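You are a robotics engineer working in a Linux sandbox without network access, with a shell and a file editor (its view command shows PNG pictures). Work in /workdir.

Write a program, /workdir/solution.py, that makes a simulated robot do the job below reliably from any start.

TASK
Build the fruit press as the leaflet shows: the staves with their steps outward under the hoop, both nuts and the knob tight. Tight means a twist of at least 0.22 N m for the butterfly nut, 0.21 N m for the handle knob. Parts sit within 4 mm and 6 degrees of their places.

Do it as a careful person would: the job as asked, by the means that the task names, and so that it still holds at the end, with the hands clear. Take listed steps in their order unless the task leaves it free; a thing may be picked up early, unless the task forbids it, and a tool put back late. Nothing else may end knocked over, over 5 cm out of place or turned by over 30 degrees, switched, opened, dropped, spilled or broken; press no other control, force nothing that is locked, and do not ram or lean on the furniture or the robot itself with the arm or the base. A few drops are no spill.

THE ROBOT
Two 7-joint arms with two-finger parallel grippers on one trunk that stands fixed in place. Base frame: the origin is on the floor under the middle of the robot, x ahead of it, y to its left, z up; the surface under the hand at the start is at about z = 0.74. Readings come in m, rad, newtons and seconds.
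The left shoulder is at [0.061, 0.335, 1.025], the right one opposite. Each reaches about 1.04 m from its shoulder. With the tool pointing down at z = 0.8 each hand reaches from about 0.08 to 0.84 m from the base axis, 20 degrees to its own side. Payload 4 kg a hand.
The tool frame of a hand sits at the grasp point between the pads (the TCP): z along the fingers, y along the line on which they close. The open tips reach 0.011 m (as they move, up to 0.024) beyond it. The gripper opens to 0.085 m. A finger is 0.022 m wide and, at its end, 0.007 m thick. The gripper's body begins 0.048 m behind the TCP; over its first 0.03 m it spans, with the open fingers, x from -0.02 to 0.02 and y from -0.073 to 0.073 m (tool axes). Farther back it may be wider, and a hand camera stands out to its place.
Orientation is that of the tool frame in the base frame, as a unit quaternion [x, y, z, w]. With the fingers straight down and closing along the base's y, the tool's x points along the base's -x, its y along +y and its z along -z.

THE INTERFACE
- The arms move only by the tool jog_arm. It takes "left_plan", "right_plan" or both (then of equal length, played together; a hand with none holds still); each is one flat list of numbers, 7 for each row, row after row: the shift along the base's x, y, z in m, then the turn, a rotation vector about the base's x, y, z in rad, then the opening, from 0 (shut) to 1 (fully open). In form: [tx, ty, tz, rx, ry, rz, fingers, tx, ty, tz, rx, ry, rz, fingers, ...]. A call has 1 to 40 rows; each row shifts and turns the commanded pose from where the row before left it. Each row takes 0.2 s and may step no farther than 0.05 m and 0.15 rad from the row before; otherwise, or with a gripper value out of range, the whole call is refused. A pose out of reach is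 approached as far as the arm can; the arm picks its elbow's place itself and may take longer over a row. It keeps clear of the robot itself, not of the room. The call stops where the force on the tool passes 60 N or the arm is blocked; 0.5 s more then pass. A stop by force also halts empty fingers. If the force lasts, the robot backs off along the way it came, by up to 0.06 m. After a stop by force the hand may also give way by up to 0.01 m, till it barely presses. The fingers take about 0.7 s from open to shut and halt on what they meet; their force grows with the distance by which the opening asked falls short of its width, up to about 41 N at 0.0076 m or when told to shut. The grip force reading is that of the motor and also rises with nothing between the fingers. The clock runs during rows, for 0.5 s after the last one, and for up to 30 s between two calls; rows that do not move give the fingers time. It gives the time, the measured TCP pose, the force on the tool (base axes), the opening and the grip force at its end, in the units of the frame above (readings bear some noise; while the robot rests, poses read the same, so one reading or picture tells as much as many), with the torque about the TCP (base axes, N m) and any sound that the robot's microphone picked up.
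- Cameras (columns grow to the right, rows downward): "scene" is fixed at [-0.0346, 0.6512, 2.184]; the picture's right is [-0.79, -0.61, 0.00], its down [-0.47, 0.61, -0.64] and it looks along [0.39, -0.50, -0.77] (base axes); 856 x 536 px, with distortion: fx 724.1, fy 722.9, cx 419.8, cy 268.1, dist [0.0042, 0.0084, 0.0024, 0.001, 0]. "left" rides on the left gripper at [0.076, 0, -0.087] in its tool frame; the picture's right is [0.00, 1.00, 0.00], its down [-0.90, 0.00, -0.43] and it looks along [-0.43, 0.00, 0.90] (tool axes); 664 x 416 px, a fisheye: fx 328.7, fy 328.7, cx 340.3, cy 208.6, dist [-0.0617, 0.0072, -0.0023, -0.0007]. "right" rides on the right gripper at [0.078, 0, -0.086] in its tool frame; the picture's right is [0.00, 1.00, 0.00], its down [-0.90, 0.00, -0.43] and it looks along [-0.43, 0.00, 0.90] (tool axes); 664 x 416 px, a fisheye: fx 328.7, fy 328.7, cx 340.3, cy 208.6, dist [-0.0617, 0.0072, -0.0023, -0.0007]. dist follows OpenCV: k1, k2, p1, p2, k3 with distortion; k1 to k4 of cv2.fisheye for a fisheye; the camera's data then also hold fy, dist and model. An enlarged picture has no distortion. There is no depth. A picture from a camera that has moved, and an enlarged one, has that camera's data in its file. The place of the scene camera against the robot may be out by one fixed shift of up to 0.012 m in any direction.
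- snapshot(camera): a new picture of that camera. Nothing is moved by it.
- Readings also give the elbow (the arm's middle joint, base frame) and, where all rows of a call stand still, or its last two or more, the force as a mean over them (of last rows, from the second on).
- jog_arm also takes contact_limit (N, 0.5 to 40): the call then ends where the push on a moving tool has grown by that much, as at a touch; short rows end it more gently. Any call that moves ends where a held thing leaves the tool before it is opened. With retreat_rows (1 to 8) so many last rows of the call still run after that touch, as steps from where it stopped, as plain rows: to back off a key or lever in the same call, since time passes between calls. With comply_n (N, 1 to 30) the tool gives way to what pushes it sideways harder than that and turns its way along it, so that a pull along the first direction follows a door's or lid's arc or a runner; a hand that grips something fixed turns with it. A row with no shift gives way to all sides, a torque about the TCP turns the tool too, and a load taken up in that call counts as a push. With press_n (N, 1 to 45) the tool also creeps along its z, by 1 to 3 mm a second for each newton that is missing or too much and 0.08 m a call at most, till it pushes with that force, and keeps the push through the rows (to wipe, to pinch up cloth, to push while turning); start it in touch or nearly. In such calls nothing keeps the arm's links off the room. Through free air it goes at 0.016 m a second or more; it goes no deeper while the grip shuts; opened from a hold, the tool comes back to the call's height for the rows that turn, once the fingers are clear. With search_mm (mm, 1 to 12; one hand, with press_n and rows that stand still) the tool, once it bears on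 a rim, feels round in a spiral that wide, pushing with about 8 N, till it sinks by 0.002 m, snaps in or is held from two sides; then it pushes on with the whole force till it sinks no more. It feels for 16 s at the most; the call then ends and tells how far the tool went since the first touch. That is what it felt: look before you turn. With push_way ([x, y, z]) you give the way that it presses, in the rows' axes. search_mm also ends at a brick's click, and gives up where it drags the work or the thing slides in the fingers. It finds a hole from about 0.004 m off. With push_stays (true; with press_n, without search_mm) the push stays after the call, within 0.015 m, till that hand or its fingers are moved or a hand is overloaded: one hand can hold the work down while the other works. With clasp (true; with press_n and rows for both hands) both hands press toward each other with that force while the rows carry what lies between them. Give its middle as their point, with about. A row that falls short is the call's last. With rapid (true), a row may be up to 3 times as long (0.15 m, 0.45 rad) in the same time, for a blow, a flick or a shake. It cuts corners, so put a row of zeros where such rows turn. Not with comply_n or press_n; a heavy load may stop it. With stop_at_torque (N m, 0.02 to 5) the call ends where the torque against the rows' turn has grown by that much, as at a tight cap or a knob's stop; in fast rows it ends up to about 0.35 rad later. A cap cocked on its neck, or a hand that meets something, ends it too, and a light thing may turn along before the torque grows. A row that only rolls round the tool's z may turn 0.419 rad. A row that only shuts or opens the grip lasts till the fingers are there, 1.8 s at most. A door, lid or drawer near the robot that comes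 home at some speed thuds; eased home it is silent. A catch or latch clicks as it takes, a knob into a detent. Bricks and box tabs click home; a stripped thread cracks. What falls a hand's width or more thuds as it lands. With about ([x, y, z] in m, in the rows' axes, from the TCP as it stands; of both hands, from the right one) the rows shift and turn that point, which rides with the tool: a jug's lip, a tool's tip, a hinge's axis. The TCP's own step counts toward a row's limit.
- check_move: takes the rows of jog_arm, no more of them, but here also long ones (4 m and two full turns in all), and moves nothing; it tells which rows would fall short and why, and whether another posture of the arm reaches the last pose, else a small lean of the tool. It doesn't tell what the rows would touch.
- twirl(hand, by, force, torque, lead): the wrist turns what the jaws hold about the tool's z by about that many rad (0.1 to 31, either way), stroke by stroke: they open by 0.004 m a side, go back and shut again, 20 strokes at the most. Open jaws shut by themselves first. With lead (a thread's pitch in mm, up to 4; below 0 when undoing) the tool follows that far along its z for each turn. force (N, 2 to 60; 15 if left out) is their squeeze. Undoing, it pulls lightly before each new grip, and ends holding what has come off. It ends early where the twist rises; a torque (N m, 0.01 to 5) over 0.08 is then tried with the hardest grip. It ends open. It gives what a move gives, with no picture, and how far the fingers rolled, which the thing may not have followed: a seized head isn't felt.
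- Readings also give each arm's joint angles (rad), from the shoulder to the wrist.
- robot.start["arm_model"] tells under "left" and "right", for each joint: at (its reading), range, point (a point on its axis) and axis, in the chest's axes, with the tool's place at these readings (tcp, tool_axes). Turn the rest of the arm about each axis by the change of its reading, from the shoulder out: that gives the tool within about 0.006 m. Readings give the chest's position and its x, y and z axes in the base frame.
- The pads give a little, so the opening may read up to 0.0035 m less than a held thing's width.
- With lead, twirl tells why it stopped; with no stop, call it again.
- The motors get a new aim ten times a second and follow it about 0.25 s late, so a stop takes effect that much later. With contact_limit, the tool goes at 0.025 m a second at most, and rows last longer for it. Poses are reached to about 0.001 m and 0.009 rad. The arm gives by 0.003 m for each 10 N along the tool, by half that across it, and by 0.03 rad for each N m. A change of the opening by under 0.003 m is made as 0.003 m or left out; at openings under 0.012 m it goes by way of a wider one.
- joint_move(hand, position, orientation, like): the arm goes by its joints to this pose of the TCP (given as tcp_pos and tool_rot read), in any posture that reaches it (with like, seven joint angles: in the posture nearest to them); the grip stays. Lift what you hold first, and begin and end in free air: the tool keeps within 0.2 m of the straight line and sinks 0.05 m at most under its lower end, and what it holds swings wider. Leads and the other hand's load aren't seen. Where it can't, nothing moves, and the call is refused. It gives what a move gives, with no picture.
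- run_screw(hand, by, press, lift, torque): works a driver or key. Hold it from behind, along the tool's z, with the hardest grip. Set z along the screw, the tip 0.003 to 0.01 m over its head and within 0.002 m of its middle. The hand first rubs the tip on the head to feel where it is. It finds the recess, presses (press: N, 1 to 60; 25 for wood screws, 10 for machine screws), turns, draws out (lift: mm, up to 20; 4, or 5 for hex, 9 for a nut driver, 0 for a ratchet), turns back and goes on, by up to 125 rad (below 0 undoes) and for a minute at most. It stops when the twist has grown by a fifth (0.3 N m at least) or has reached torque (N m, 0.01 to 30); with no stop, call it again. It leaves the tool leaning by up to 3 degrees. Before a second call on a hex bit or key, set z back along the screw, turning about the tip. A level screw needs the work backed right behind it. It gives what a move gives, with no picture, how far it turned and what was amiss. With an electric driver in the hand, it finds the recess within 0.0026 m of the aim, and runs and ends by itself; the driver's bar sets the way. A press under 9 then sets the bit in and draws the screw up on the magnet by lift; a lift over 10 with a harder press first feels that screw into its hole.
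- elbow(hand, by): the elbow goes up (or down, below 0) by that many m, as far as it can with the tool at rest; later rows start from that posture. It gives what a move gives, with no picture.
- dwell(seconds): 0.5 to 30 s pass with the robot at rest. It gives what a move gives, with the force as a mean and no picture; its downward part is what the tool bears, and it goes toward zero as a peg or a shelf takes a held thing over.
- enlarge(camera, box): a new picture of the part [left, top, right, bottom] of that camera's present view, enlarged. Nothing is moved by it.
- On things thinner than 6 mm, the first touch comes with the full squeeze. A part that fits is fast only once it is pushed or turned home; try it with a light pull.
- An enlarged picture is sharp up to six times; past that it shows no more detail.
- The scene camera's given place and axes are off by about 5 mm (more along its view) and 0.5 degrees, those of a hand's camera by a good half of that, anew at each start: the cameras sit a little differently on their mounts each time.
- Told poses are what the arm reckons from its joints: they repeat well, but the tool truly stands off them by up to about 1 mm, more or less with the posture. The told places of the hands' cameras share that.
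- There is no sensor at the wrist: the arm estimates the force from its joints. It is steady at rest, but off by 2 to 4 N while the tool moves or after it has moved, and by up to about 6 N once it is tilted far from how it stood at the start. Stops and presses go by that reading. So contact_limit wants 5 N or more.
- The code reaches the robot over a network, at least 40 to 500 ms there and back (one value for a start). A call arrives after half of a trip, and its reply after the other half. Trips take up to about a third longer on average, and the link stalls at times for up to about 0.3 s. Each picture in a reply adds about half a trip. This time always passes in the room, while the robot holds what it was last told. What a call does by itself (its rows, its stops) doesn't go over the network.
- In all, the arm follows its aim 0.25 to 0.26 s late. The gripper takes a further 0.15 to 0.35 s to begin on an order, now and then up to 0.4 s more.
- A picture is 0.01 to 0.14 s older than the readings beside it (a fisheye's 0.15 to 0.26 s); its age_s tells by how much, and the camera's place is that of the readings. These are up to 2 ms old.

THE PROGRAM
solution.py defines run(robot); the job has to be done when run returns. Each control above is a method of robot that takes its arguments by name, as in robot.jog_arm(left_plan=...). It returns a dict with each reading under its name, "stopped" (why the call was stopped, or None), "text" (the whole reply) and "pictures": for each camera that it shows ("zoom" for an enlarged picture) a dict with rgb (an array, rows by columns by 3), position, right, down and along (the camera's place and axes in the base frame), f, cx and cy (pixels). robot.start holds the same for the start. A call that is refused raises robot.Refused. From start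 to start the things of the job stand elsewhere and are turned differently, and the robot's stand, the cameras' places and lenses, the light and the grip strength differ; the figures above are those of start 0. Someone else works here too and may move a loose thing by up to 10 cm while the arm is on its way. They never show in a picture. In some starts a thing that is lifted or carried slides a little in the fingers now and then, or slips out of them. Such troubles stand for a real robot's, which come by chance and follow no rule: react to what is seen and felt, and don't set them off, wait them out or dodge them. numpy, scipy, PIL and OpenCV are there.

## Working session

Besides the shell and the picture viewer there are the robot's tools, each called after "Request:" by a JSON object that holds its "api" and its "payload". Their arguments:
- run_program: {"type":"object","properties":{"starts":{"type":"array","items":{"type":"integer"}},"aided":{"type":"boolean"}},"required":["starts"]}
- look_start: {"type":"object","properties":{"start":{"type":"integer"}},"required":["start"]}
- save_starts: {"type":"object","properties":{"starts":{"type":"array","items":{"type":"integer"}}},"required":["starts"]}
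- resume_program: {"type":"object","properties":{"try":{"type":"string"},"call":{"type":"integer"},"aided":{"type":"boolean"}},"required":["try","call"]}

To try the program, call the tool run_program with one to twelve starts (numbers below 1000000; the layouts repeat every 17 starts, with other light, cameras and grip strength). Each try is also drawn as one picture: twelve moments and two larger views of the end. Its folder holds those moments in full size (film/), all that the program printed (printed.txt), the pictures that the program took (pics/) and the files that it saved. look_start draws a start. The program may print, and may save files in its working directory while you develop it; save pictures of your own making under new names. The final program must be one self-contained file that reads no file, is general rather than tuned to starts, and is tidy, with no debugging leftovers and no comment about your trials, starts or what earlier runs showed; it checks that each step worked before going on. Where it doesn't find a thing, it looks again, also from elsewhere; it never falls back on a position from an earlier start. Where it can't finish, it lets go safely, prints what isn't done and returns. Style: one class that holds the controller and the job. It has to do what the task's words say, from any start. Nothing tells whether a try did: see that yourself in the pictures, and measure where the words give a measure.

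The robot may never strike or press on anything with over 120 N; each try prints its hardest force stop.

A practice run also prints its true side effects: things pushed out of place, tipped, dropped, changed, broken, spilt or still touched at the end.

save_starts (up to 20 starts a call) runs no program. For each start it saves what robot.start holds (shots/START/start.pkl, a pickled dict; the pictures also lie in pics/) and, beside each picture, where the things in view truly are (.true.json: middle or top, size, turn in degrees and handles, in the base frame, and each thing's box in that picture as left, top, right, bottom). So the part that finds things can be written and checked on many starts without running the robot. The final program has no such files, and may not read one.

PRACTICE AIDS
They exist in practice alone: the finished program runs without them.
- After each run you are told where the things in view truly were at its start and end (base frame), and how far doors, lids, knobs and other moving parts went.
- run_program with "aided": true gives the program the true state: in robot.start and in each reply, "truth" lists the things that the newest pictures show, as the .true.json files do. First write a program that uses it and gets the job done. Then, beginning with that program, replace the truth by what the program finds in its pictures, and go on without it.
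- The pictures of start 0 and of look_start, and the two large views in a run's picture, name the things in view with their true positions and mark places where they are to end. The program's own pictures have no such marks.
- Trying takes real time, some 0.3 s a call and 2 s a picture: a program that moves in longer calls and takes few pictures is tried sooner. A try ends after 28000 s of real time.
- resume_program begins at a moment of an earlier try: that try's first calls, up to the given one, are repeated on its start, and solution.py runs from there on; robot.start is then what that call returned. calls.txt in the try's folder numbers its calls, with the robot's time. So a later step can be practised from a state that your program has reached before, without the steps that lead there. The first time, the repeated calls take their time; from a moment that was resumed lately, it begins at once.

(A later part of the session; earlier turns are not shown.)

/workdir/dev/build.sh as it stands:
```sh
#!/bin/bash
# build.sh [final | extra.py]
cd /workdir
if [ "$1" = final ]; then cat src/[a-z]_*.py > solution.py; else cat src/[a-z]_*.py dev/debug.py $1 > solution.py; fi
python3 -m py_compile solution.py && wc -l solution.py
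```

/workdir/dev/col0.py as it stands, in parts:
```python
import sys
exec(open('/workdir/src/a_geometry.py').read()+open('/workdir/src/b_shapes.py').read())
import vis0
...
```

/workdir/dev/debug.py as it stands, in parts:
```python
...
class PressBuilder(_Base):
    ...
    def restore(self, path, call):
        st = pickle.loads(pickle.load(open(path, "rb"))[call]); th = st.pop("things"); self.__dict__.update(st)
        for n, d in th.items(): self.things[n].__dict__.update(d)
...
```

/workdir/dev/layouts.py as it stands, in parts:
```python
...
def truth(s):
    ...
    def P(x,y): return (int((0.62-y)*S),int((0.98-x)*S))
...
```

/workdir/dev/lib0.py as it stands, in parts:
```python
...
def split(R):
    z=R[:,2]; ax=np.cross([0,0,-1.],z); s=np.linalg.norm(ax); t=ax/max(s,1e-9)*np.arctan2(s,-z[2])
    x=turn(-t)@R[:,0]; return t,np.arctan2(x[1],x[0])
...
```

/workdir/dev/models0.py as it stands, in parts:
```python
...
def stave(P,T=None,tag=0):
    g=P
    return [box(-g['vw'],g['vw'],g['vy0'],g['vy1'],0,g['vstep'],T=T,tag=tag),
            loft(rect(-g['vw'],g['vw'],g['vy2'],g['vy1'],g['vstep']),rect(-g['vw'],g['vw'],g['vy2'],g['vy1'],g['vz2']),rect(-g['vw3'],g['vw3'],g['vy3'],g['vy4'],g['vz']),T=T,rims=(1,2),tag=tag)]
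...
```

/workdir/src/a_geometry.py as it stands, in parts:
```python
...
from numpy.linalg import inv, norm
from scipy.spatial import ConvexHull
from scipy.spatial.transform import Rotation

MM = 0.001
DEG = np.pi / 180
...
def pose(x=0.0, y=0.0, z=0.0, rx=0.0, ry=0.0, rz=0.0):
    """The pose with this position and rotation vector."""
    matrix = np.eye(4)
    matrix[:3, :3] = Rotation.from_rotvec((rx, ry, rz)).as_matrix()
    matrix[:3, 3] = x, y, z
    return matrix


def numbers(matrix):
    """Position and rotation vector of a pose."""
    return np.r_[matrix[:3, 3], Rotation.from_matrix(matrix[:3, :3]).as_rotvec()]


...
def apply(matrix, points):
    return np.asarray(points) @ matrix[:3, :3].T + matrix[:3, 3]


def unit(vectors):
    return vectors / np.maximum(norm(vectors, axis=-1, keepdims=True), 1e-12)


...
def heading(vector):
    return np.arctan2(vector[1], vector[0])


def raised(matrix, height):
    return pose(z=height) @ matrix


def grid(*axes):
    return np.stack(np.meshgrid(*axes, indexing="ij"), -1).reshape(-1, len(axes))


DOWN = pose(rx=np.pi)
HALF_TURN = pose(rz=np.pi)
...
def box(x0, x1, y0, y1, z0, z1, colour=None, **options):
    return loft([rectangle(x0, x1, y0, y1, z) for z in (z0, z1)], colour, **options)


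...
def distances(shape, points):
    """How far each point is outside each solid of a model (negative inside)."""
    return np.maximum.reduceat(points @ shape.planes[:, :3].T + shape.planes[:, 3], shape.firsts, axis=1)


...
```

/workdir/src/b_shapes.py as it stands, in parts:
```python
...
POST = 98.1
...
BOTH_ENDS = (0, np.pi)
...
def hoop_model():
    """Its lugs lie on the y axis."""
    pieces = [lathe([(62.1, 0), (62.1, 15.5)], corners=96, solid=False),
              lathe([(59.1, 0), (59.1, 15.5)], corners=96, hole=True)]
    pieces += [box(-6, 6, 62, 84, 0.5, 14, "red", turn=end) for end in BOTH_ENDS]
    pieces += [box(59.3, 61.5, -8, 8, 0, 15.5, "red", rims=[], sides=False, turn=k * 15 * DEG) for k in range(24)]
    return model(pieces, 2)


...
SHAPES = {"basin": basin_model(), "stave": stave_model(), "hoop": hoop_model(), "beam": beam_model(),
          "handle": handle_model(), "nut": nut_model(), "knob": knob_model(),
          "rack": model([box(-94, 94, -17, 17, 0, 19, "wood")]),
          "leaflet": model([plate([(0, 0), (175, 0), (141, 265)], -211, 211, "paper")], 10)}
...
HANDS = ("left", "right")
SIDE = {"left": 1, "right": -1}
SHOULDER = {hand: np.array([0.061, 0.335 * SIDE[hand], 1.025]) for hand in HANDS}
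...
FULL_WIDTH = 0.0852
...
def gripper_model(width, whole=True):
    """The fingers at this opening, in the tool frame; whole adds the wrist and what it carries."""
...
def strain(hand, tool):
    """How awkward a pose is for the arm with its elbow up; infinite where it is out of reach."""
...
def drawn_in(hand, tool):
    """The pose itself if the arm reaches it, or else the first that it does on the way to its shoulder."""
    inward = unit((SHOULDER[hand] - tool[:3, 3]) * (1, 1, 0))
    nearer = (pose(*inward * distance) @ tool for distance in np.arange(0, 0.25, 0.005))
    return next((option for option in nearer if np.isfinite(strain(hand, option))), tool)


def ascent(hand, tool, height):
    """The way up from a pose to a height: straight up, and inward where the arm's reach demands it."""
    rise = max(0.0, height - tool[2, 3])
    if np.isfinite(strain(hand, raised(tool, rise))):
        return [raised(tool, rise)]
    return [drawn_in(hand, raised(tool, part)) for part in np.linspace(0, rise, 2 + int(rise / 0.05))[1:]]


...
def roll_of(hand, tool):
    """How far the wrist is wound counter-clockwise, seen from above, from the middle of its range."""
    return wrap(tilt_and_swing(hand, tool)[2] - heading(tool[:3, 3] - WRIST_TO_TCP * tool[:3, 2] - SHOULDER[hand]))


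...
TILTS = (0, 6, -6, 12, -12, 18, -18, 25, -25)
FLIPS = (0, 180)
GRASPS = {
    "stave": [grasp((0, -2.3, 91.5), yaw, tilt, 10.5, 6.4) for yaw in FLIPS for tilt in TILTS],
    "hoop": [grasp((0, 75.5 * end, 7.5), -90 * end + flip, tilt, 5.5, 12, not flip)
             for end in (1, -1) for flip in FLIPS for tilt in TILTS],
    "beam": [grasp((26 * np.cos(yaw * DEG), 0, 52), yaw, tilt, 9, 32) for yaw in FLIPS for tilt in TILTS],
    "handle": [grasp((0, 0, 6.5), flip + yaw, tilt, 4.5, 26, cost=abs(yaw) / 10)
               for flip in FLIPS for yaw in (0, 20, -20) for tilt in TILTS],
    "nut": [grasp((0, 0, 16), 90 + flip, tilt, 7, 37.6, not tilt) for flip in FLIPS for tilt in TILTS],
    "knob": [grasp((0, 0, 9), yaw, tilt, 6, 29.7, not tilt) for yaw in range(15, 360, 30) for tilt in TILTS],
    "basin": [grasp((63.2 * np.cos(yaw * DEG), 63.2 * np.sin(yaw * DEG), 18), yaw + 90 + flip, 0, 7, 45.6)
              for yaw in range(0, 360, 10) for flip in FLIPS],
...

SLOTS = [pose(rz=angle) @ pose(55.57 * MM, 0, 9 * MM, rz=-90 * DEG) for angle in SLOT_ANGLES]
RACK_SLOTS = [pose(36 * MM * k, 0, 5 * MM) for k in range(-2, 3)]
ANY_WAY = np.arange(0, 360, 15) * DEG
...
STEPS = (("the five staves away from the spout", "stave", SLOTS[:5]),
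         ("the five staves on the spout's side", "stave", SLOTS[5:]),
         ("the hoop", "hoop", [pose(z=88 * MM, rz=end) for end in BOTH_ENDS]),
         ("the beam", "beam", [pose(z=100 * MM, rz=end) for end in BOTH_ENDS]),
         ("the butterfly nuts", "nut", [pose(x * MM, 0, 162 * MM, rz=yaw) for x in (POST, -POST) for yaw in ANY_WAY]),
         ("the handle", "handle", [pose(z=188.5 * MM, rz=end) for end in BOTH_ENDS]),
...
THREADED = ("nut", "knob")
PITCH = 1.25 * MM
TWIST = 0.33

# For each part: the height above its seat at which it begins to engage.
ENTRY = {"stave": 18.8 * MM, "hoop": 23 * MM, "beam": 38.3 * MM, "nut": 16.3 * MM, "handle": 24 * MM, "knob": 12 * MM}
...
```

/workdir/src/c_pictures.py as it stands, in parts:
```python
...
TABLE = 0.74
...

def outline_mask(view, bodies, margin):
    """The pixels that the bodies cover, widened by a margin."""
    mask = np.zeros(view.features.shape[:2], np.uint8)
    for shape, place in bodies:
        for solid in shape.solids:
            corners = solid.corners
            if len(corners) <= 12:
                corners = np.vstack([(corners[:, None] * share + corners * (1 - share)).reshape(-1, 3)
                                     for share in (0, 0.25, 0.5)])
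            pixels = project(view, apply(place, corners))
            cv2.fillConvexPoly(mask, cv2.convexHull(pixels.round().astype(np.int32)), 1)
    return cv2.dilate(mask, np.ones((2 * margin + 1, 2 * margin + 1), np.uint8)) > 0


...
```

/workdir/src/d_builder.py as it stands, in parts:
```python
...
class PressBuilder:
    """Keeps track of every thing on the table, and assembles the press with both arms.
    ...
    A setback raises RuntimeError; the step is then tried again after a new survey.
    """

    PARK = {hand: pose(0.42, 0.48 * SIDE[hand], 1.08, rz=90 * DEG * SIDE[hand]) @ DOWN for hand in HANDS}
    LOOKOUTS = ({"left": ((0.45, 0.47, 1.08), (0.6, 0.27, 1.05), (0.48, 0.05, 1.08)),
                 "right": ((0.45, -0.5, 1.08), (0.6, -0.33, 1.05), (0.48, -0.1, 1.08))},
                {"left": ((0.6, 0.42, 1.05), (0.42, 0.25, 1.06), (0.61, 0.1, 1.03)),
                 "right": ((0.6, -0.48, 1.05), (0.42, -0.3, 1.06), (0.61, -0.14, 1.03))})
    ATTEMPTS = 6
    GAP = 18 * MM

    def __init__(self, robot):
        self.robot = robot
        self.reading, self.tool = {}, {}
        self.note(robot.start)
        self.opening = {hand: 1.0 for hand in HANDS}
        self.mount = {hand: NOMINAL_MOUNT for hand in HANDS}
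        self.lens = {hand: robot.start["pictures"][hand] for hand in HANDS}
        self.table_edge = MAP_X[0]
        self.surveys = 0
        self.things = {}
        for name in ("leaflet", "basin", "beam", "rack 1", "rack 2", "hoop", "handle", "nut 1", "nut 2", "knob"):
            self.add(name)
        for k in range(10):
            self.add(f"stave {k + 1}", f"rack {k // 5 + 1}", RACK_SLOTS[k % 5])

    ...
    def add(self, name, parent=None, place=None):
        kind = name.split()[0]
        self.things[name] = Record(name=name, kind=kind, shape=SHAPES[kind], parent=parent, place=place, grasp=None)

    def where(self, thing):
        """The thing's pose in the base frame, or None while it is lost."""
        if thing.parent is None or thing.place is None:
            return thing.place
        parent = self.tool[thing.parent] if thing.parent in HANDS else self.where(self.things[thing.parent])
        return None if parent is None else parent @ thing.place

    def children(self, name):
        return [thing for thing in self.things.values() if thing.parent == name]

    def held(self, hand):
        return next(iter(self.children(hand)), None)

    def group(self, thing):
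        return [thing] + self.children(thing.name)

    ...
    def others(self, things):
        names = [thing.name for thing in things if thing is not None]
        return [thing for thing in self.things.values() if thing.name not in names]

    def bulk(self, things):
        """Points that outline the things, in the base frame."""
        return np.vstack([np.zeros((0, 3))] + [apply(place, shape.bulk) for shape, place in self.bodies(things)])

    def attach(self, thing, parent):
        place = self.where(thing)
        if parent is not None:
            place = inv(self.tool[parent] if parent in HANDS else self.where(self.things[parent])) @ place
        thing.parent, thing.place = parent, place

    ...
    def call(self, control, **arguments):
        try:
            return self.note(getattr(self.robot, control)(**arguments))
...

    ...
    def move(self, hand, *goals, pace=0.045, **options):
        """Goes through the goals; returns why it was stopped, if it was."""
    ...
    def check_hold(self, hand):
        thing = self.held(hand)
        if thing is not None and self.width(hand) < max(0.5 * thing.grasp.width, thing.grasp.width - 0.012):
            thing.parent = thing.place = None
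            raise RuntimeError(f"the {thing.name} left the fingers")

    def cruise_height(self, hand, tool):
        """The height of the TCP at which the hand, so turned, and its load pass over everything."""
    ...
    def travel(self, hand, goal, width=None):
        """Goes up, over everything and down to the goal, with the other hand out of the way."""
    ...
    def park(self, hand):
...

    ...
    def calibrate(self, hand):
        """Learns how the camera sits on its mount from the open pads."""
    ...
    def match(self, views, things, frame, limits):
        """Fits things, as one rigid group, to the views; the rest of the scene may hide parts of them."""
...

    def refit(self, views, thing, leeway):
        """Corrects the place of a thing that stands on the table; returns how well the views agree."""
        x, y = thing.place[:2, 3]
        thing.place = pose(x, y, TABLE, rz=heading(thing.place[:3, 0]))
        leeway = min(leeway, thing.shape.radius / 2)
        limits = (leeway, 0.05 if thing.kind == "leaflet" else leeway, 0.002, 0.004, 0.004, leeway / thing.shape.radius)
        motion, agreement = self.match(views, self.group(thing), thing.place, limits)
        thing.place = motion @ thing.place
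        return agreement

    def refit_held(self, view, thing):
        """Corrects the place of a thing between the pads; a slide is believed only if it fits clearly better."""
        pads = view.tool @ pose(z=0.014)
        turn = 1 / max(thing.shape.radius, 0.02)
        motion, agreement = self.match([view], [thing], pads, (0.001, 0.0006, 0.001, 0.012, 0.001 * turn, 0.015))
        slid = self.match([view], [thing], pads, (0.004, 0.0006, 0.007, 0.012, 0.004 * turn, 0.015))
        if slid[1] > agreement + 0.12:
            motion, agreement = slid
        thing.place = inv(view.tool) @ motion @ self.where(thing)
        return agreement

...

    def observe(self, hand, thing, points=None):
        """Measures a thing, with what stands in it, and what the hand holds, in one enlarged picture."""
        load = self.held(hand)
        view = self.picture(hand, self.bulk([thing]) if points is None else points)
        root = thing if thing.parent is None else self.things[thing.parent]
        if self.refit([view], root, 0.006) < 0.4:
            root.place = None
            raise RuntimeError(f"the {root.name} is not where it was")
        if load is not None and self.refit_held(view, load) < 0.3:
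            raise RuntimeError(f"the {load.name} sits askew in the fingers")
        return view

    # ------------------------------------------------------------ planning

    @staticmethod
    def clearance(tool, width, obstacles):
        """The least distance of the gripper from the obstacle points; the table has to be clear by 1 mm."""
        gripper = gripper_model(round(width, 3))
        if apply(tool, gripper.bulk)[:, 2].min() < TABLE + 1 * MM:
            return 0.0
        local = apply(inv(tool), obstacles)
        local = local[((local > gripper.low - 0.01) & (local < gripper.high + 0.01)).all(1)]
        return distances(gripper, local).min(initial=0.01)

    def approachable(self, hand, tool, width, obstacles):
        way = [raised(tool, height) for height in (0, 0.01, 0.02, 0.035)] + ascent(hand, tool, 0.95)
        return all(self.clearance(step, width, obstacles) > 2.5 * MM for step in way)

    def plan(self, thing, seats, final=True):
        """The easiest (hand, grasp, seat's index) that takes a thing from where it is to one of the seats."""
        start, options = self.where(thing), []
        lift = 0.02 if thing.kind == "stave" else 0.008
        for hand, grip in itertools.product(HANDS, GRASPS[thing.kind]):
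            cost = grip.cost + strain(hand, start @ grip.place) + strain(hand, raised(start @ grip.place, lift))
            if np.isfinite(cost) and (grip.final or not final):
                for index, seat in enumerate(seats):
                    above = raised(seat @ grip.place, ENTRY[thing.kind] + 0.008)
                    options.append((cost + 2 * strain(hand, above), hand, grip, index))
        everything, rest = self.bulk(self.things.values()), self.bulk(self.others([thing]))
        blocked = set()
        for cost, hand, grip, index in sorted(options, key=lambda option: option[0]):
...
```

```bash
cd /workdir && cp -r src /tmp/src_old && python3 - <<'EOF'
import re
p='src/b_shapes.py'; s=open(p).read()
s=s.replace('box(-6, 6, 62, 84, 0.5, 14, "red", turn=end)','box(-7, 7, 62, 84, 0.5, 14, "red", turn=end)')
s=s.replace('flip, tilt, 5.5, 12, not flip)','flip, tilt, 5.5, 14, not flip)')
old=s[s.index('    "nut": [grasp((0, 0, 16)'):s.index('    "knob": [grasp(')]
s=s.replace(old,'''    "nut": [grasp((0, 0, 16), 90 + flip, tilt, 7, 37.6, not tilt) for flip in FLIPS for tilt in TILTS]
    + [grasp((0, 0, 6), flip, tilt, 3, 17, False, 0.5) for flip in FLIPS for tilt in TILTS],
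''')
s=s.replace('''SLOTS = [pose(rz=angle)''','''# A nut runs down its stud by the tips of its wings; round its hub, the pads' edges can drive the wings hard.
HUB_GRASPS = [grasp((0, 0, 6), flip, 0, 3, 17) for flip in FLIPS]

SLOTS = [pose(rz=angle)''')
s=s.replace('''PITCH = 1.25 * MM
TWIST = 0.33
''','''PITCH, THREAD_LENGTH = 1.25 * MM, 7.3 * MM
TWIST = 0.36
''')
open(p,'w').write(s)

p='src/a_geometry.py'; s=open(p).read()
s=s.replace("from scipy.spatial import ConvexHull\n","from scipy.spatial import ConvexHull, KDTree\n")
open(p,'w').write(s)

p='src/d_builder.py'; s=open(p).read()
s=s.replace('''parent=parent, place=place, grasp=None)''','''parent=parent, place=place,
                                   grasp=None, seat=None, fast=False)''')
s=s.replace('''        self.surveys = 0
''','''        self.surveys = 0
        self.unsettled = False
''')
s=s.replace('''    def attach(self, thing, parent):''','''    def lose(self, thing, why):
        """Forgets where a thing is, and reports the setback."""
        thing.parent = thing.place = thing.seat = None
        raise RuntimeError(f"the {thing.name} {why}")

    def attach(self, thing, parent):''')
s=s.replace('''            thing.parent = thing.place = None
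            raise RuntimeError(f"the {thing.name} left the fingers")''','''            self.lose(thing, "left the fingers")''')
a=s.index('    def refit(self, views'); b=s.index('    def refit_held')
s=s[:a]+'''    def refit(self, views, thing, leeway):
        """Corrects the place of a loose thing, with what stands in it; returns how well the views agree."""
        leeway = min(leeway, thing.shape.radius / 2)
        turn = leeway / thing.shape.radius
        if stands(thing.place):
            frame = thing.place = pose(*thing.place[:2, 3], TABLE, rz=heading(thing.place[:3, 0]))
            limits = (leeway, 0.05 if thing.kind == "leaflet" else leeway, 0.002, 0.004, 0.004, turn)
        else:
            frame, limits = thing.place @ pose(*thing.shape.middle), (leeway,) * 3 + (turn,) * 3
        motion, agreement = self.match(views, self.group(thing), frame, limits)
        thing.place = motion @ thing.place
        return agreement

'''+s[b:]
a=s.index('    def observe(self')
s=s[:a]+'''    def observe(self, hand, thing, points=None):
        """Measures a thing, with what stands in it, and what the hand holds, in one enlarged picture."""
        load = self.held(hand)
        view = self.picture(hand, self.bulk([thing]) if points is None else points)
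        root = thing if thing.parent is None else self.things[thing.parent]
        if self.refit([view], root, 0.006) < 0.4:
            self.lose(root, "is not where it was")
        if load is not None and self.refit_held(view, load) < 0.3:
            self.check_hold(hand)
            raise RuntimeError(f"the {load.name} sits askew in the fingers")
        return view

    def check_in_rack(self, view, stave):
        """Makes sure that a stave stands in its slot of the rack, and which way its step faces."""
        agreements = []
        for _ in BOTH_ENDS:
            agreements.append(self.match([view], [stave], self.where(stave), (0.001,) * 3 + (0.01,) * 3)[1])
            stave.place = stave.place @ HALF_TURN
        if max(agreements) < 0.45:
            self.lose(stave, "is not in its rack")
        if agreements[1] > agreements[0] + 0.15:
            stave.place = stave.place @ HALF_TURN
            raise RuntimeError(f"the {stave.name} faces the other way")

    def check_in_seat(self, hand, thing):
        """Lifts the open hand and measures that the thing sits where it should."""
        self.go(hand, drawn_in(hand, raised(self.tool[hand], 0.04)), pace=0.02)
        view = self.observe(hand, thing)
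        turn = 0.006 / max(thing.shape.radius, 0.05)
        motion, agreement = self.match([view], [thing], self.where(thing), (0.002, 0.002, 0.01, turn, turn, turn))
        if agreement < 0.4:
            self.lose(thing, "is not in its seat")
        found = motion @ self.where(thing)
        off = numbers(inv(self.where(thing)) @ found)
        if norm(off[:3]) > 3.5 * MM or norm(off[3:5]) > 5 * DEG:
            thing.parent, thing.place, thing.seat = None, found, None
            raise RuntimeError(f"the {thing.name} is not home")

    def follow_on_stud(self, hand, thing):
        """Measures how far a nut or the knob has turned on its stud, and how high it stands."""
        basin = self.things["basin"]
        expected = thing.place
        points = apply(self.where(thing), 2 * thing.shape.bulk)
        thing.place = None
        view = self.observe(hand, basin, points)
        best = 0.0
        for yaw in (0, 45, -45, 90) if thing.kind == "nut" else (0, 15):
            thing.place = expected @ pose(rz=yaw * DEG)
            motion, agreement = self.match([view], [thing], self.where(thing), (0.0005, 0.0005, 0.004, 0.01, 0.01, 0.4))
            if agreement > best:
                best, found = agreement, inv(basin.place) @ motion @ self.where(thing)
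            if best > 0.7:
                break
        if best < 0.35:
            self.lose(thing, "is not on its stud")
        thing.place = pose(*thing.seat[:2, 3], found[2, 3], rz=heading(found[:3, 0]))

    # ------------------------------------------------------------ planning

    @staticmethod
    def approachable(hand, tool, width, obstacles):
        """Whether the gripper, so far open, clears the table and the obstacle points on its way down to a pose."""
        gripper = gripper_model(round(width, 3))
        if apply(tool, gripper.bulk)[:, 2].min() < TABLE + 1 * MM:
            return False
        for step in [raised(tool, height) for height in (0, 0.01, 0.02, 0.035)] + ascent(hand, tool, 0.95):
            local = apply(inv(step), obstacles)
            local = local[((local > gripper.low - 0.01) & (local < gripper.high + 0.01)).all(1)]
            if distances(gripper, local).min(initial=1) < 2.5 * MM:
                return False
        return True

    def picks(self, thing, place, final=False):
        """Every (cost, hand, grasp) by which a thing at this place can be taken and lifted."""
        obstacles = np.vstack((self.bulk(self.others([thing])), apply(place, thing.shape.bulk)))
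        found = []
        for hand, grip in itertools.product(HANDS, GRASPS[thing.kind]):
            if grip.final or not final:
                tool = place @ grip.place
                cost = grip.cost + strain(hand, tool) + strain(hand, raised(tool, self.LIFT))
                if np.isfinite(cost) and self.approachable(hand, tool, grip.width + self.GAP, obstacles):
                    found.append((cost, hand, grip))
        return found

    def route(self, thing, picks, goals, height):
        """The easiest pick that brings a thing down from a height onto one of the goals, or None."""
        obstacles = self.bulk(self.others([thing]))
        options = [Record(cost=cost + 2 * strain(hand, raised(goal @ grip.place, height)), hand=hand, grip=grip, index=k)
                   for cost, hand, grip in picks for k, goal in enumerate(goals)]
        for option in sorted(options, key=lambda option: option.cost):
            tool = goals[option.index] @ option.grip.place
            if (np.isfinite(option.cost + strain(option.hand, tool))
                    and self.approachable(option.hand, tool, option.grip.width + 0.012, obstacles)):
                return option
        return None

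    def route_to_seat(self, thing, place, seats):
        goals = [self.things["basin"].place @ seat for seat in seats]
        return self.route(thing, self.picks(thing, place, True), goals, ENTRY[thing.kind] + 0.008)

    def free_places(self, thing, keep_clear):
        """For one spot of the table after another, the handiest first, the poses in which a thing has room there."""
        crowd = KDTree(np.vstack((self.bulk(self.others([thing])), keep_clear))[:, :2])
        spots = grid(np.arange(self.table_edge + 0.06, 0.69, 0.03), np.arange(-0.44, 0.43, 0.03))
        stretch = np.min([norm(spots - SHOULDER[hand][:2], axis=1) for hand in HANDS], axis=0)
        effort = norm(spots - self.where(thing)[:2, 3], axis=1) + 3 * np.maximum(np.abs(stretch - 0.52) - 0.06, 0)
        room = 0.08 if thing.kind == "stave" else 0.035
        for spot in spots[np.argsort(effort)]:
            if crowd.query(spot)[0] > room:
                places = [pose(*spot, TABLE, rz=yaw) for yaw in ANY_WAY[::2]]
                outlines = [apply(place, thing.shape.bulk)[:, :2] for place in places]
                yield [place for place, outline in zip(places, outlines)
                       if crowd.query(outline)[0].min() > 0.035 and outline[:, 0].min() > self.table_edge + 0.02]

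    def route_aside(self, thing, picks, seats=None, keep_clear=np.zeros((0, 3))):
        """A pick and a free place to set a thing down, from which it can then be brought to one of the seats."""
        for places in itertools.islice(self.free_places(thing, keep_clear), 60 if picks else 0):
            while option := self.route(thing, picks, places, self.LIFT):
                option.place = places.pop(option.index)
                if self.route_to_seat(thing, option.place, seats) if seats else self.picks(thing, option.place, True):
                    return option
        raise RuntimeError(f"no way was found to move the {thing.name}")

    def basin_goal(self):
        """Where to draw the basin so that both arms can work on it, or None if it stands well enough."""
        basin = self.things["basin"]

        def overreach(shift):
            centre, *posts = apply(basin.place, [(x * MM, 0, 0) for x in (0, POST, -POST)])[:, :2] + shift
            reaches = [norm(centre - SHOULDER["left"][:2]) - 0.615, norm(centre - SHOULDER["right"][:2]) - 0.63,
                       *(norm(post - SHOULDER["right"][:2]) - 0.66 for post in posts)]
            return np.maximum(reaches, 0) @ (2, 1, 0.5, 0.5)

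        if overreach(0) < 0.02:
            return None
        outline = apply(basin.place, basin.shape.bulk[::5])
        tall = outline[:, 2] > TABLE + 0.06
        racks = [self.things["rack 1"], self.things["rack 2"]]
        fixed = KDTree(self.bulk(racks + [self.things["leaflet"]])[:, :2])
        staves = KDTree(self.bulk([thing for rack in racks for thing in self.group(rack)])[:, :2])
        shifts = grid(np.arange(-0.3, 0.101, 0.01), np.arange(-0.2, 0.301, 0.01))
        costs = norm(shifts, axis=1) + 5 * np.array([overreach(shift) for shift in shifts])
        best, best_cost = None, 5 * overreach(0) - 0.03
        for k in np.argsort(costs):
            if costs[k] >= best_cost:
                break
            goal, moved = pose(*shifts[k]) @ basin.place, outline[:, :2] + shifts[k]
            if (goal[0, 3] > self.table_edge + 0.114 and fixed.query(moved)[0].min() > 0.02
                    and staves.query(moved[tall])[0].min() > 0.08
                    and fixed.query(self.sweep(goal)[:, :2])[0].min() > 0.008):
                cost = costs[k] + 0.04 * len(self.in_the_way(goal))
                if cost < best_cost:
                    best, best_cost = goal, cost
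        return best

    def sweep(self, goal):
        """Points that the basin passes over on its way to a goal."""
        basin = self.things["basin"]
        outline = apply(basin.place, basin.shape.bulk[basin.shape.bulk[:, 2] < 0.026][::2])
        return np.vstack([outline + share * (goal - basin.place)[:3, 3] for share in np.linspace(0.1, 1, 10)])

    def in_the_way(self, goal):
        """The loose parts that the basin would brush on its way to a goal, or would hem in there."""
        passed = KDTree(self.sweep(goal)[:, :2])
        final = KDTree(apply(goal, SHAPES["basin"].bulk)[:, :2])
        outlines = [(thing, self.bulk([thing])[:, :2]) for thing in self.children(None)
                    if thing.kind in ENTRY and thing.place is not None]
        return [thing for thing, outline in outlines
                if passed.query(outline)[0].min() < 0.012 or final.query(outline)[0].min() < 0.025]

    # ------------------------------------------------------------ handling

    def take(self, hand, thing, grip):
        """Comes down on a thing, measuring it on the way, and shuts the fingers on it."""
        width = grip.width + self.GAP
        target = self.where(thing) @ grip.place
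        self.travel(hand, ascent(hand, target, self.cruise_height(hand, target))[-1], width)
        view = self.observe(hand, thing)
        if thing.parent is not None:
            self.check_in_rack(view, thing)
        for height in [0.035] if target[2, 3] > 0.83 else [0.1, 0.035]:
            self.go(hand, drawn_in(hand, raised(self.where(thing) @ grip.place, height)), pace=0.03)
            self.observe(hand, thing)
        target = self.where(thing) @ grip.place
        self.go(hand, drawn_in(hand, raised(target, 0.025)), target, contact_limit=12)
        self.set_width(hand, 0)
        if abs(self.width(hand) - grip.width + 1.5 * MM) > 3.5 * MM:
            self.set_width(hand, width)
            raise RuntimeError(f"the fingers missed the {thing.name}")
        x, _, z, _, turn, _ = numbers(inv(self.tool[hand]) @ target)
        thing.parent, thing.place, thing.grasp = hand, pose(x, 0, z, ry=turn) @ inv(grip.place), grip

    def pick_up(self, hand, thing, grip):
        self.take(hand, thing, grip)
        self.go(hand, raised(self.tool[hand], self.LIFT), pace=0.02)

    def release(self, hand, parent):
        thing = self.held(hand)
        self.attach(thing, parent)
        self.set_width(hand, thing.grasp.width + 0.012)

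    def lower(self, hand, distance, force):
        """Goes straight down, by this distance at most, till the tool meets that force."""
        self.move(hand, raised(self.tool[hand], -distance), pace=0.004, contact_limit=force)
        self.check_hold(hand)

    def set_down(self, hand, thing, place):
        """Stands the held thing on the table and looks that it has stayed there."""
        self.travel(hand, raised(place, 0.03) @ inv(thing.place))
        self.refit_held(self.picture(hand, self.bulk([thing])), thing)
        self.go(hand, raised(place, 0.012) @ inv(thing.place), contact_limit=12)
        self.lower(hand, 0.024, 6)
        self.release(hand, None)
        thing.place = pose(*thing.place[:2, 3], TABLE, rz=heading(thing.place[:3, 0]))
        self.go(hand, drawn_in(hand, raised(self.tool[hand], 0.04)), pace=0.02)
        self.observe(hand, thing)

    def set_aside(self, thing, **needs):
        option = self.route_aside(thing, self.picks(thing, self.where(thing)), **needs)
        self.pick_up(option.hand, thing, option.grip)
        self.set_down(option.hand, thing, option.place)

    def draw_basin(self, goal):
        """Clears the way and slides the basin along the table, held by the side that leads."""
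        basin = self.things["basin"]
        for thing in self.in_the_way(goal):
            self.set_aside(thing, keep_clear=self.sweep(goal))
        way = unit((goal - basin.place)[:3, 3])
        picks = [(cost - 6 * unit(basin.place[:3, :3] @ (grip.place[:3, 3] * (1, 1, 0))) @ way, hand, grip)
                 for cost, hand, grip in self.picks(basin, basin.place)]
        option = self.route(basin, picks, [goal], self.LIFT)
        if option is None:
            raise RuntimeError("no way was found to move the basin")
        hand = option.hand
        self.take(hand, basin, option.grip)
        try:
            self.go(hand, pose(*(goal - self.where(basin))[:2, 3]) @ self.tool[hand], pace=0.012)
        finally:
            if basin.parent == hand:
                self.release(hand, None)
        self.go(hand, *ascent(hand, self.tool[hand], self.cruise_height(hand, self.tool[hand])))
        self.refit([self.picture(hand)], basin, 0.03)
        self.observe(hand, basin)

    def align(self, hand, thing, seat):
        """Brings the held thing to just above its entry, by pictures that show it together with its seat."""
        basin = self.things["basin"]

        def above(height):
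            return raised(basin.place @ seat, ENTRY[thing.kind] + height) @ inv(thing.place)

        def error():
            return numbers(inv(above(0.003) @ thing.place) @ self.where(thing))

        def look():
            near = self.bulk(self.group(basin))
            near = near[norm(near - (basin.place @ seat)[:3, 3], axis=1) < thing.shape.radius + 0.02]
            self.observe(hand, basin, np.vstack((self.bulk([thing]), near)))

        if norm(error()[:3]) > 0.02:
            self.travel(hand, ascent(hand, above(0.03), self.cruise_height(hand, above(0)))[-1])
            look()
            self.go(hand, *ascent(hand, above(0.012), self.tool[hand][2, 3])[::-1], above(0.012), pace=0.03)
        for _ in range(3):
            look()
            off = error()
            self.debug("align", np.round(off * 1000, 1))
            self.go(hand, above(0.003))
            if norm(off[:2]) < 1.5 * MM and norm(off[3:]) * thing.shape.radius < 1.5 * MM:
                break
        for _ in range(2):
            off = (above(0.003) @ thing.place - self.where(thing))[:2, 3]
            if norm(off) > 0.5 * MM:
                self.go(hand, pose(*0.8 * off) @ self.tool[hand])

    def gap(self, thing, seat):
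        """How far a thing stands above its seat."""
        return self.where(thing)[2, 3] - (self.things["basin"].place @ seat)[2, 3]

    def insert(self, hand, thing, seat):
        """Sets the held thing into its seat, or onto the start of its thread; feels for the way in if need be."""
        engaged, force = (THREAD_LENGTH + 0.0025, 8) if thing.kind in THREADED else (0.006, 14)
        for _ in range(3):
            self.align(hand, thing, seat)
            self.lower(hand, self.gap(thing, seat) + 0.006, force)
            self.debug("gap", thing.name, round(self.gap(thing, seat) * 1000, 1))
            if self.gap(thing, seat) > engaged:
                self.jog(hand, [np.zeros(6)] * 3, press_n=force, search_mm=5, push_way=[0, 0, -1])
                self.check_hold(hand)
                self.debug("gap", thing.name, round(self.gap(thing, seat) * 1000, 1))
            if self.gap(thing, seat) < engaged:
                self.release(hand, "basin")
                thing.seat = seat
                thing.place = raised(seat, THREAD_LENGTH if thing.kind in THREADED else 0)
                return
            self.go(hand, raised(self.tool[hand], ENTRY[thing.kind] + 0.012 - self.gap(thing, seat)))
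        raise RuntimeError(f"the {thing.name} did not go in")

    def regrip(self, hand, thing, grips):
        """Winds the open hand back round a nut or the knob on its stud, and shuts it there."""
        grip = min(grips, key=lambda grip: abs(roll_of(hand, self.where(thing) @ grip.place) - 1.0))
        target = self.where(thing) @ grip.place
        target = pose(*target[:3, 3], rz=heading(target[:3, 0])) @ DOWN
        self.go(hand, raised(target, max(0.0, self.tool[hand][2, 3] - target[2, 3])), target)
        self.set_width(hand, 0)
        return grip

    def tighten(self, hand, thing):
        """Turns a nut or the knob down its stud, till the twist has twice risen to the torque at its seat."""
        basin, stops = self.things["basin"], 0
        wide = 2 * thing.shape.high[0] + self.GAP
        for _ in range(16):
            self.set_width(hand, wide)
            self.follow_on_stud(hand, thing)
            gap = self.gap(thing, thing.seat)
            self.debug("stud gap", round(gap * 1000, 1), stops)
            if stops >= 2 and gap < 2 * MM:
                return
            by_hub = thing.kind == "nut" and gap < 3 * PITCH
            grip = self.regrip(hand, thing, HUB_GRASPS if by_hub else [grip for grip in GRASPS[thing.kind] if grip.final])
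            try:
                stopped = self.call("twirl", hand=hand, by=3.0 if by_hub else 4 * np.pi, force=15, torque=TWIST,
                                    lead=PITCH / MM)["stopped"]
            finally:
                self.opening[hand] = wide / FULL_WIDTH
            stops = stops + 1 if stopped and "torque" in stopped else 0
            turned = inv(basin.place) @ self.tool[hand] @ inv(grip.place)
            thing.place = pose(*thing.seat[:2, 3], max(turned[2, 3], thing.seat[2, 3]), rz=heading(turned[:3, 0]))
        raise RuntimeError(f"the {thing.name} did not come tight")

    # ------------------------------------------------------------ the job

    def open_seats(self, seats):
        taken = [thing.seat[:3, 3] for thing in self.children("basin") if thing.fast]
        return [seat for seat in seats if all(norm(seat[:3, 3] - place) > 0.005 for place in taken)]

    def prepare(self):
        for hand in sorted(HANDS, key=lambda hand: SIDE[hand] * self.tool[hand][1, 3]):
            self.park(hand)
        for hand in HANDS:
            self.calibrate(hand)
        self.survey()
        missing = [thing.name for thing in self.things.values() if self.where(thing) is None]
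        if missing and self.surveys < 3:
            raise RuntimeError(f"not found: {', '.join(missing)}")
        return True

    def place_basin(self):
        """One move that brings the basin nearer; tells whether none was needed."""
        if self.things["basin"].place is None:
            raise RuntimeError("the basin was not found")
        goal = self.basin_goal()
        if goal is not None:
            self.draw_basin(goal)
        return goal is None

    def advance(self, kind, seats):
        """One move toward having another part of this kind in one of the seats; tells whether it now is."""
        if not self.place_basin():
            return False
        parts = [thing for thing in self.things.values()
                 if thing.kind == kind and not thing.fast and self.where(thing) is not None]
        if not parts:
            raise RuntimeError(f"no {kind} was found")
        thing = next((thing for thing in parts if thing.seat is not None), None)
        if thing is None:
            routes = [(self.route_to_seat(thing, self.where(thing), seats), thing) for thing in parts]
            option, thing = max(routes, key=lambda route: route[0].cost if route[0] else -1)
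            if option is None:
                self.set_aside(max(parts, key=lambda thing: len(self.picks(thing, self.where(thing)))), seats=seats)
                return False
            hand = option.hand
            self.debug("FIT", thing.name, hand, round(option.cost, 2))
            self.pick_up(hand, thing, option.grip)
            self.insert(hand, thing, seats[option.index])
        else:
            hand = self.return_to(thing)
        if kind in THREADED:
            self.tighten(hand, thing)
        self.check_in_seat(hand, thing)
        thing.fast = True
        return True

    def return_to(self, thing):
        """Brings the hand that suits it back round a part that is in its seat; returns that hand."""
        option = self.route(thing, self.picks(thing, self.where(thing), True), [self.where(thing)], 0)
        if option is None:
            raise RuntimeError(f"the {thing.name} is out of reach")
        target = self.where(thing) @ option.grip.place
        self.travel(option.hand, raised(target, 0.03), option.grip.width + self.GAP)
        self.go(option.hand, target, contact_limit=12)
        return option.hand

    def recover(self):
        """Looks over the table anew and sets down what a hand still holds."""
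        for hand in HANDS:
            if self.held(hand) is None:
                self.jog(hand, [np.zeros(6)])
        self.survey()
        for hand in HANDS:
            if thing := self.held(hand):
                self.set_down(hand, thing, self.route_aside(thing, [(0, hand, thing.grasp)]).place)
        self.unsettled = False

    def persist(self, action, *arguments):
        """Repeats an action till it reports success, and recovers from its setbacks; tells whether it did."""
        for _ in range(self.ATTEMPTS):
            try:
                if self.unsettled:
                    self.recover()
                if action(*arguments):
                    return True
            except RuntimeError as setback:
                self.debug("SETBACK", setback)
                print(f"Setback: {setback}.")
                self.unsettled = self.surveys > 0
        return False

    def withdraw(self):
        """Lets go of anything still held, as low as it will go, and takes both hands away."""
        for hand in sorted(HANDS, key=lambda hand: SIDE[hand] * self.tool[hand][1, 3]):
            if self.held(hand) is not None:
                self.lower(hand, self.tool[hand][2, 3] - TABLE, 6)
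                self.release(hand, None)
            self.park(hand)
        return True

    def run(self):
        steps = list(STEPS)
        if self.persist(self.prepare) and self.persist(self.place_basin):
            while steps:
                _, kind, seats = steps[0]
                if not self.open_seats(seats):
                    steps.pop(0)
                elif not self.persist(self.advance, kind, self.open_seats(seats)):
                    break
        self.unsettled = False
        self.persist(self.withdraw)
        print(f"Not done: {', '.join(title for title, _, _ in steps)}." if steps else "The press is built.")


def run(robot):
    PressBuilder(robot).run()
'''
s=s.replace('''    ATTEMPTS = 6
    GAP = 18 * MM
''','''    ATTEMPTS = 8
    GAP = 18 * MM
    LIFT = 18 * MM
''')
open(p,'w').write(s)

p='src/c_pictures.py'; s=open(p).read()
s=s.replace('''def outline_mask(''','''def stands(place):
    """Whether a thing at this place stands upright on the table."""
    return place[2, 2] > np.cos(3 * DEG) and abs(place[2, 3] - TABLE) < 4 * MM


def outline_mask(''')
open(p,'w').write(s)
EOF
cat > dev/sim.py <<'EOF'
from off import *
exec(open('/workdir/src/d_builder.py').read())
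class Fake:
    class Refused(Exception): pass
    start=pickle.load(open('/workdir/shots/0/start.pkl','rb'))
class Dry(PressBuilder):
    out=''
    def debug(s,*a): pass
    def take(s,hand,thing,grip): s.tool[hand]=s.where(thing)@grip.place; thing.parent,thing.place,thing.grasp=hand,inv(grip.place),grip
    def go(s,hand,*g,**k): s.tool[hand]=g[-1]
    def set_width(s,*a): pass
    def observe(s,*a): pass
    def refit(s,*a): pass
    def picture(s,*a): pass
    def tighten(s,*a): pass
    def check_in_seat(s,*a): pass
    def survey(s): pass
    def prepare(s): s.surveys=1; return True
    def jog(s,*a,**k): pass
    def withdraw(s): return True
    def set_down(s,hand,t,place): s.out+=f' [{t.name} {hand[0]} ->{np.round(place[:2,3],2)}]'; t.parent,t.place=None,place
    def draw_basin(s,goal):
        p=s.things['basin'].place; PressBuilder.draw_basin(s,goal); s.out+=f' <drag {np.round((goal-p)[:2,3],2)} L{norm(goal[:2,3]-SHOULDER["left"][:2]):.3f} R{norm(goal[:2,3]-SHOULDER["right"][:2]):.3f}>'
    def insert(s,hand,t,seat):
        s.out+=f' {t.kind[0]}{hand[0].upper()}{round(np.arccos(-t.grasp.place[2,2])/DEG) or ""}'; t.parent,t.place,t.seat='basin',seat,seat
def world(s,cls=Dry):
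    b=cls(Fake()); T=truth(s); st=[]; k=0
    for t in T:
        y=t['yaw']*DEG; P=pose(*t['centre'][:2],TABLE,rz=y); n=t['name'].split()[-1]
        if n=='basin': b.things[n].place=P@pose(y=.0155)
        elif n=='stave': st.append(P)
        elif n=='nut': k+=1; b.things[f'nut {k}'].place=P
        else: b.things[n].place=P
    for r in (1,2):
        mids=[P for P in st if sum(norm(Q[:3,3]-P[:3,3])<.075 and abs((inv(P)@Q)[1,3])<.006 for Q in st)==5]
        b.things[f'rack {r}'].place=mids[r-1]
    b.things['knob'].place=pose(.5,-.52,TABLE); b.things['leaflet'].place=pose(.86,0,TABLE)
    b.table_edge=min(b.bulk(b.things.values())[:,0].min()-.02, EDGE.get(s,1))
    return b
EDGE={}
if __name__=='__main__':
  for s in map(int,sys.argv[1:]) if sys.argv[1:] else range(17):
    b=world(s); t0=time.time(); b.run()
    print(s,f'edge {b.table_edge:.2f}',b.out,round(time.time()-t0,1),flush=True)
EOF
cd dev && python3 sim.py
```

```text
Setback: no way was found to move the stave 10.
Setback: no way was found to move the stave 10.
Setback: no way was found to move the stave 10.
Setback: no way was found to move the stave 10.
Setback: no way was found to move the stave 10.
Setback: no way was found to move the stave 10.
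Setback: no way was found to move the stave 10.
Setback: no way was found to move the stave 10.
Not done: the five staves on the spout's side, the hoop, the beam, the butterfly nuts, the handle, the knob.
0 edge 0.39  [hoop r ->[0.48 0.1 ]] <drag [-0.18  0.08] L0.609 R0.510> sR25 sR25 sR18 sR12 sL sL sL sL sL 2.3
The press is built.
1 edge 0.40  [handle r ->[ 0.52 -0.26]] <drag [-0.16  0.05] L0.612 R0.529> sL25 sL18 sL12 sL6 sL sL sL sL sL sL hL bR nR nR hR kR 2.7
The press is built.
2 edge 0.39  <drag [-0.07  0.07] L0.598 R0.564> sL12 sL6 sL sL sL sL sL sL sL sL hR bR nR [nut 2 l ->[ 0.51 -0.17]] nR hR kR 2.6
The press is built.
3 edge 0.34  [nut 2 r ->[0.4  0.01]] <drag [-0.13  0.03] L0.612 R0.486> sL6 sL sL sL sL sL sL sL sR sL hR bR nL nR hR kR 3.2
The press is built.
4 edge 0.36  <drag [-0.12  0.  ] L0.510 R0.584> sL6 sL sL sL sL sL sL sL sL sL hR bR nR nL hR25 kR 2.9
The press is built.
5 edge 0.34  sL sL sL sL sL sL sL sL sL sL hR6 bR nR nL hR kR 2.3
The press is built.
6 edge 0.42  <drag [-0.09  0.  ] L0.615 R0.585> sL sL sL sL sL sL sL sL sL sL hL bR nR nR hR kR 2.8
The press is built.
7 edge 0.41  <drag [-0.04 -0.01] L0.610 R0.581> sL sL sL sL sL sL sL sL sL sL hR bR nL nR hR kR 2.8
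The press is built.
8 edge 0.34  <drag [-0.05  0.04] L0.610 R0.482> sL sL sL sL sL sL sL sL sR sR hR bR nR [nut 1 r ->[ 0.52 -0.41]] nR hR kR 3.8
The press is built.
9 edge 0.33  sL sL sL sL sL sL sL sL sL sL hR bR nR nL hR kR 2.6
The press is built.
10 edge 0.37  <drag [-0.07  0.03] L0.615 R0.614> sL6 sL sL sL sL sL sL sL sL sL hL bR12 nR nR hR kR 3.2
The press is built.
11 edge 0.33  <drag [-0.14  0.04] L0.573 R0.491> sL sL sL sL sL sL sL sL sL sL hR bR nL nR hL kR 5.4
The press is built.
12 edge 0.34  <drag [-0.1  -0.04] L0.576 R0.573> sL sL sL sL sL sL sL sL sL sL hR bR nL nL hR kR 4.9
The press is built.
13 edge 0.43  [handle r ->[ 0.52 -0.2 ]] [nut 1 r ->[0.49 0.1 ]] <drag [-0.11 -0.05] L0.607 R0.569> sL sL sL sL sL sL sL sL sL sL hL bR nR nR hR kR 5.0
The press is built.
14 edge 0.33  sL sL sL sL sL sL sL sR sR sL hL bR nR [nut 1 r ->[ 0.51 -0.23]] nR hR kR 3.0
The press is built.
15 edge 0.38  <drag [-0.07 -0.01] L0.604 R0.572> sL sL sL sL sL sL sL sL sL sL hL bR nR nR hR kR 3.4
The press is built.
16 edge 0.33  sL sL sL sL sL sL sL sL sL sL hR bR nR nR hR kR 2.5
```

```bash
cd /workdir && python3 - <<'EOF'
p='src/b_shapes.py'; s=open(p).read()
s=s.replace('''for yaw in FLIPS for tilt in TILTS],
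    "hoop"''','''for yaw in FLIPS for tilt in TILTS]
    + [grasp((0, -1, 88), 90 + flip, tilt, 10.5, 28, False, 0.5) for flip in FLIPS for tilt in TILTS],
    "hoop"''')
open(p,'w').write(s)
EOF
cat > dev/x.py <<'EOF'
def MAIN(b):
    b.restore("/workdir/runs/015_start16/states.pkl", 21)
    hand = "right"; thing = b.held(hand); basin = b.things["basin"]
    for t in b.children("basin"): t.seat, t.fast = t.place, True
    seat = min(STEPS[4][2], key=lambda s: norm(b.where(basin) @ s - b.where(thing)))
    b.release(hand, "basin"); thing.seat = seat; thing.place = raised(seat, THREAD_LENGTH)
    b.tighten(hand, thing)
    wide = 0.056
    for tq in (0.45, 0.55, 0.7, 0.9):
        grip = b.regrip(hand, thing, HUB_GRASPS)
        r = b.call("twirl", hand=hand, by=1.5, force=15, torque=tq, lead=1.25)
        turned = inv(basin.place) @ b.tool[hand] @ inv(grip.place)
        thing.place = pose(*thing.seat[:2, 3], max(turned[2, 3], thing.seat[2, 3]), rz=heading(turned[:3, 0]))
        b.set_width(hand, wide); b.follow_on_stud(hand, thing); b.debug("yaw", heading(thing.place[:3, 0]), b.gap(thing, thing.seat))
    b.check_in_seat(hand, thing)
EOF
sed -i 's/            self.debug("stud gap", round(gap \* 1000, 1), stops)/            self.debug("stud gap", round(gap * 1000, 1), stops, "yaw", round(heading(thing.place[:3, 0]), 3))/' src/d_builder.py
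dev/build.sh dev/x.py; cd dev; python3 sim.py 0
```

```text
1409 solution.py
The press is built.
0 edge 0.39  [hoop r ->[0.48 0.1 ]] <drag [-0.18  0.08] L0.609 R0.510> sR25 sR25 sR18 sR12 sL sL sL sL sL [stave 10 l ->[0.63 0.31]] sL hR bR nR nR hR kR 2.3
```

Request:
{"api": "resume_program", "payload": {"try": "015_start16", "call": 257}}

```text
start 16: the program ran to its end; ended at 886 s after 67 calls; force stops 0; side effects: none; picture: runs/020_start16/film.png
truly, at the start (base frame, m): press basin middle [0.455, -0.052, 0.829], turned 83.0 degrees; stave middle [0.584, 0.294, 0.796], turned 89.0 degrees; stave middle [0.584, 0.258, 0.796], turned 89.0 degrees; stave middle [0.583, 0.222, 0.796], turned 89.0 degrees; stave middle [0.583, 0.186, 0.796], turned 89.0 degrees; stave middle [0.582, 0.15, 0.796], turned 89.0 degrees; stave middle [0.669, 0.253, 0.796], turned 87.0 degrees; stave middle [0.667, 0.217, 0.796], turned 87.0 degrees; stave middle [0.665, 0.181, 0.796], turned 87.0 degrees; stave middle [0.663, 0.145, 0.796], turned 87.0 degrees; stave middle [0.661, 0.109, 0.796], turned 87.0 degrees; hoop middle [0.437, 0.2, 0.748], turned 114.0 degrees; press beam middle [0.729, -0.364, 0.796], turned -160.0 degrees; press handle middle [0.518, -0.326, 0.746], turned -94.0 degrees; butterfly nut middle [0.702, -0.045, 0.75], turned 137.0 degrees; butterfly nut middle [0.46, -0.246, 0.75], turned 104.0 degrees
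truly, at the end (base frame, m): press basin middle [0.455, -0.052, 0.829], turned 83.0 degrees; stave middle [0.391, -0.077, 0.8], turned 119.0 degrees; stave middle [0.416, -0.101, 0.8], turned 155.0 degrees; stave middle [0.385, -0.043, 0.8], turned 83.0 degrees; stave middle [0.429, 0.004, 0.8], turned 10.0 degrees; stave middle [0.399, -0.012, 0.8], turned 47.0 degrees; stave middle [0.463, 0.0, 0.8], turned -25.0 degrees; stave middle [0.488, -0.024, 0.8], turned -61.0 degrees; stave middle [0.45, -0.105, 0.8], turned -169.0 degrees; stave middle [0.495, -0.057, 0.8], turned -97.0 degrees; stave middle [0.48, -0.088, 0.8], turned -133.0 degrees; hoop middle [0.44, -0.05, 0.837], turned 82.0 degrees; press beam middle [0.44, -0.051, 0.896], turned -97.0 degrees; press handle middle [0.518, -0.326, 0.746], turned -94.0 degrees; butterfly nut middle [0.702, -0.045, 0.75], turned 137.0 degrees; butterfly nut middle [0.427, -0.148, 0.912], turned 76.0 degrees
```

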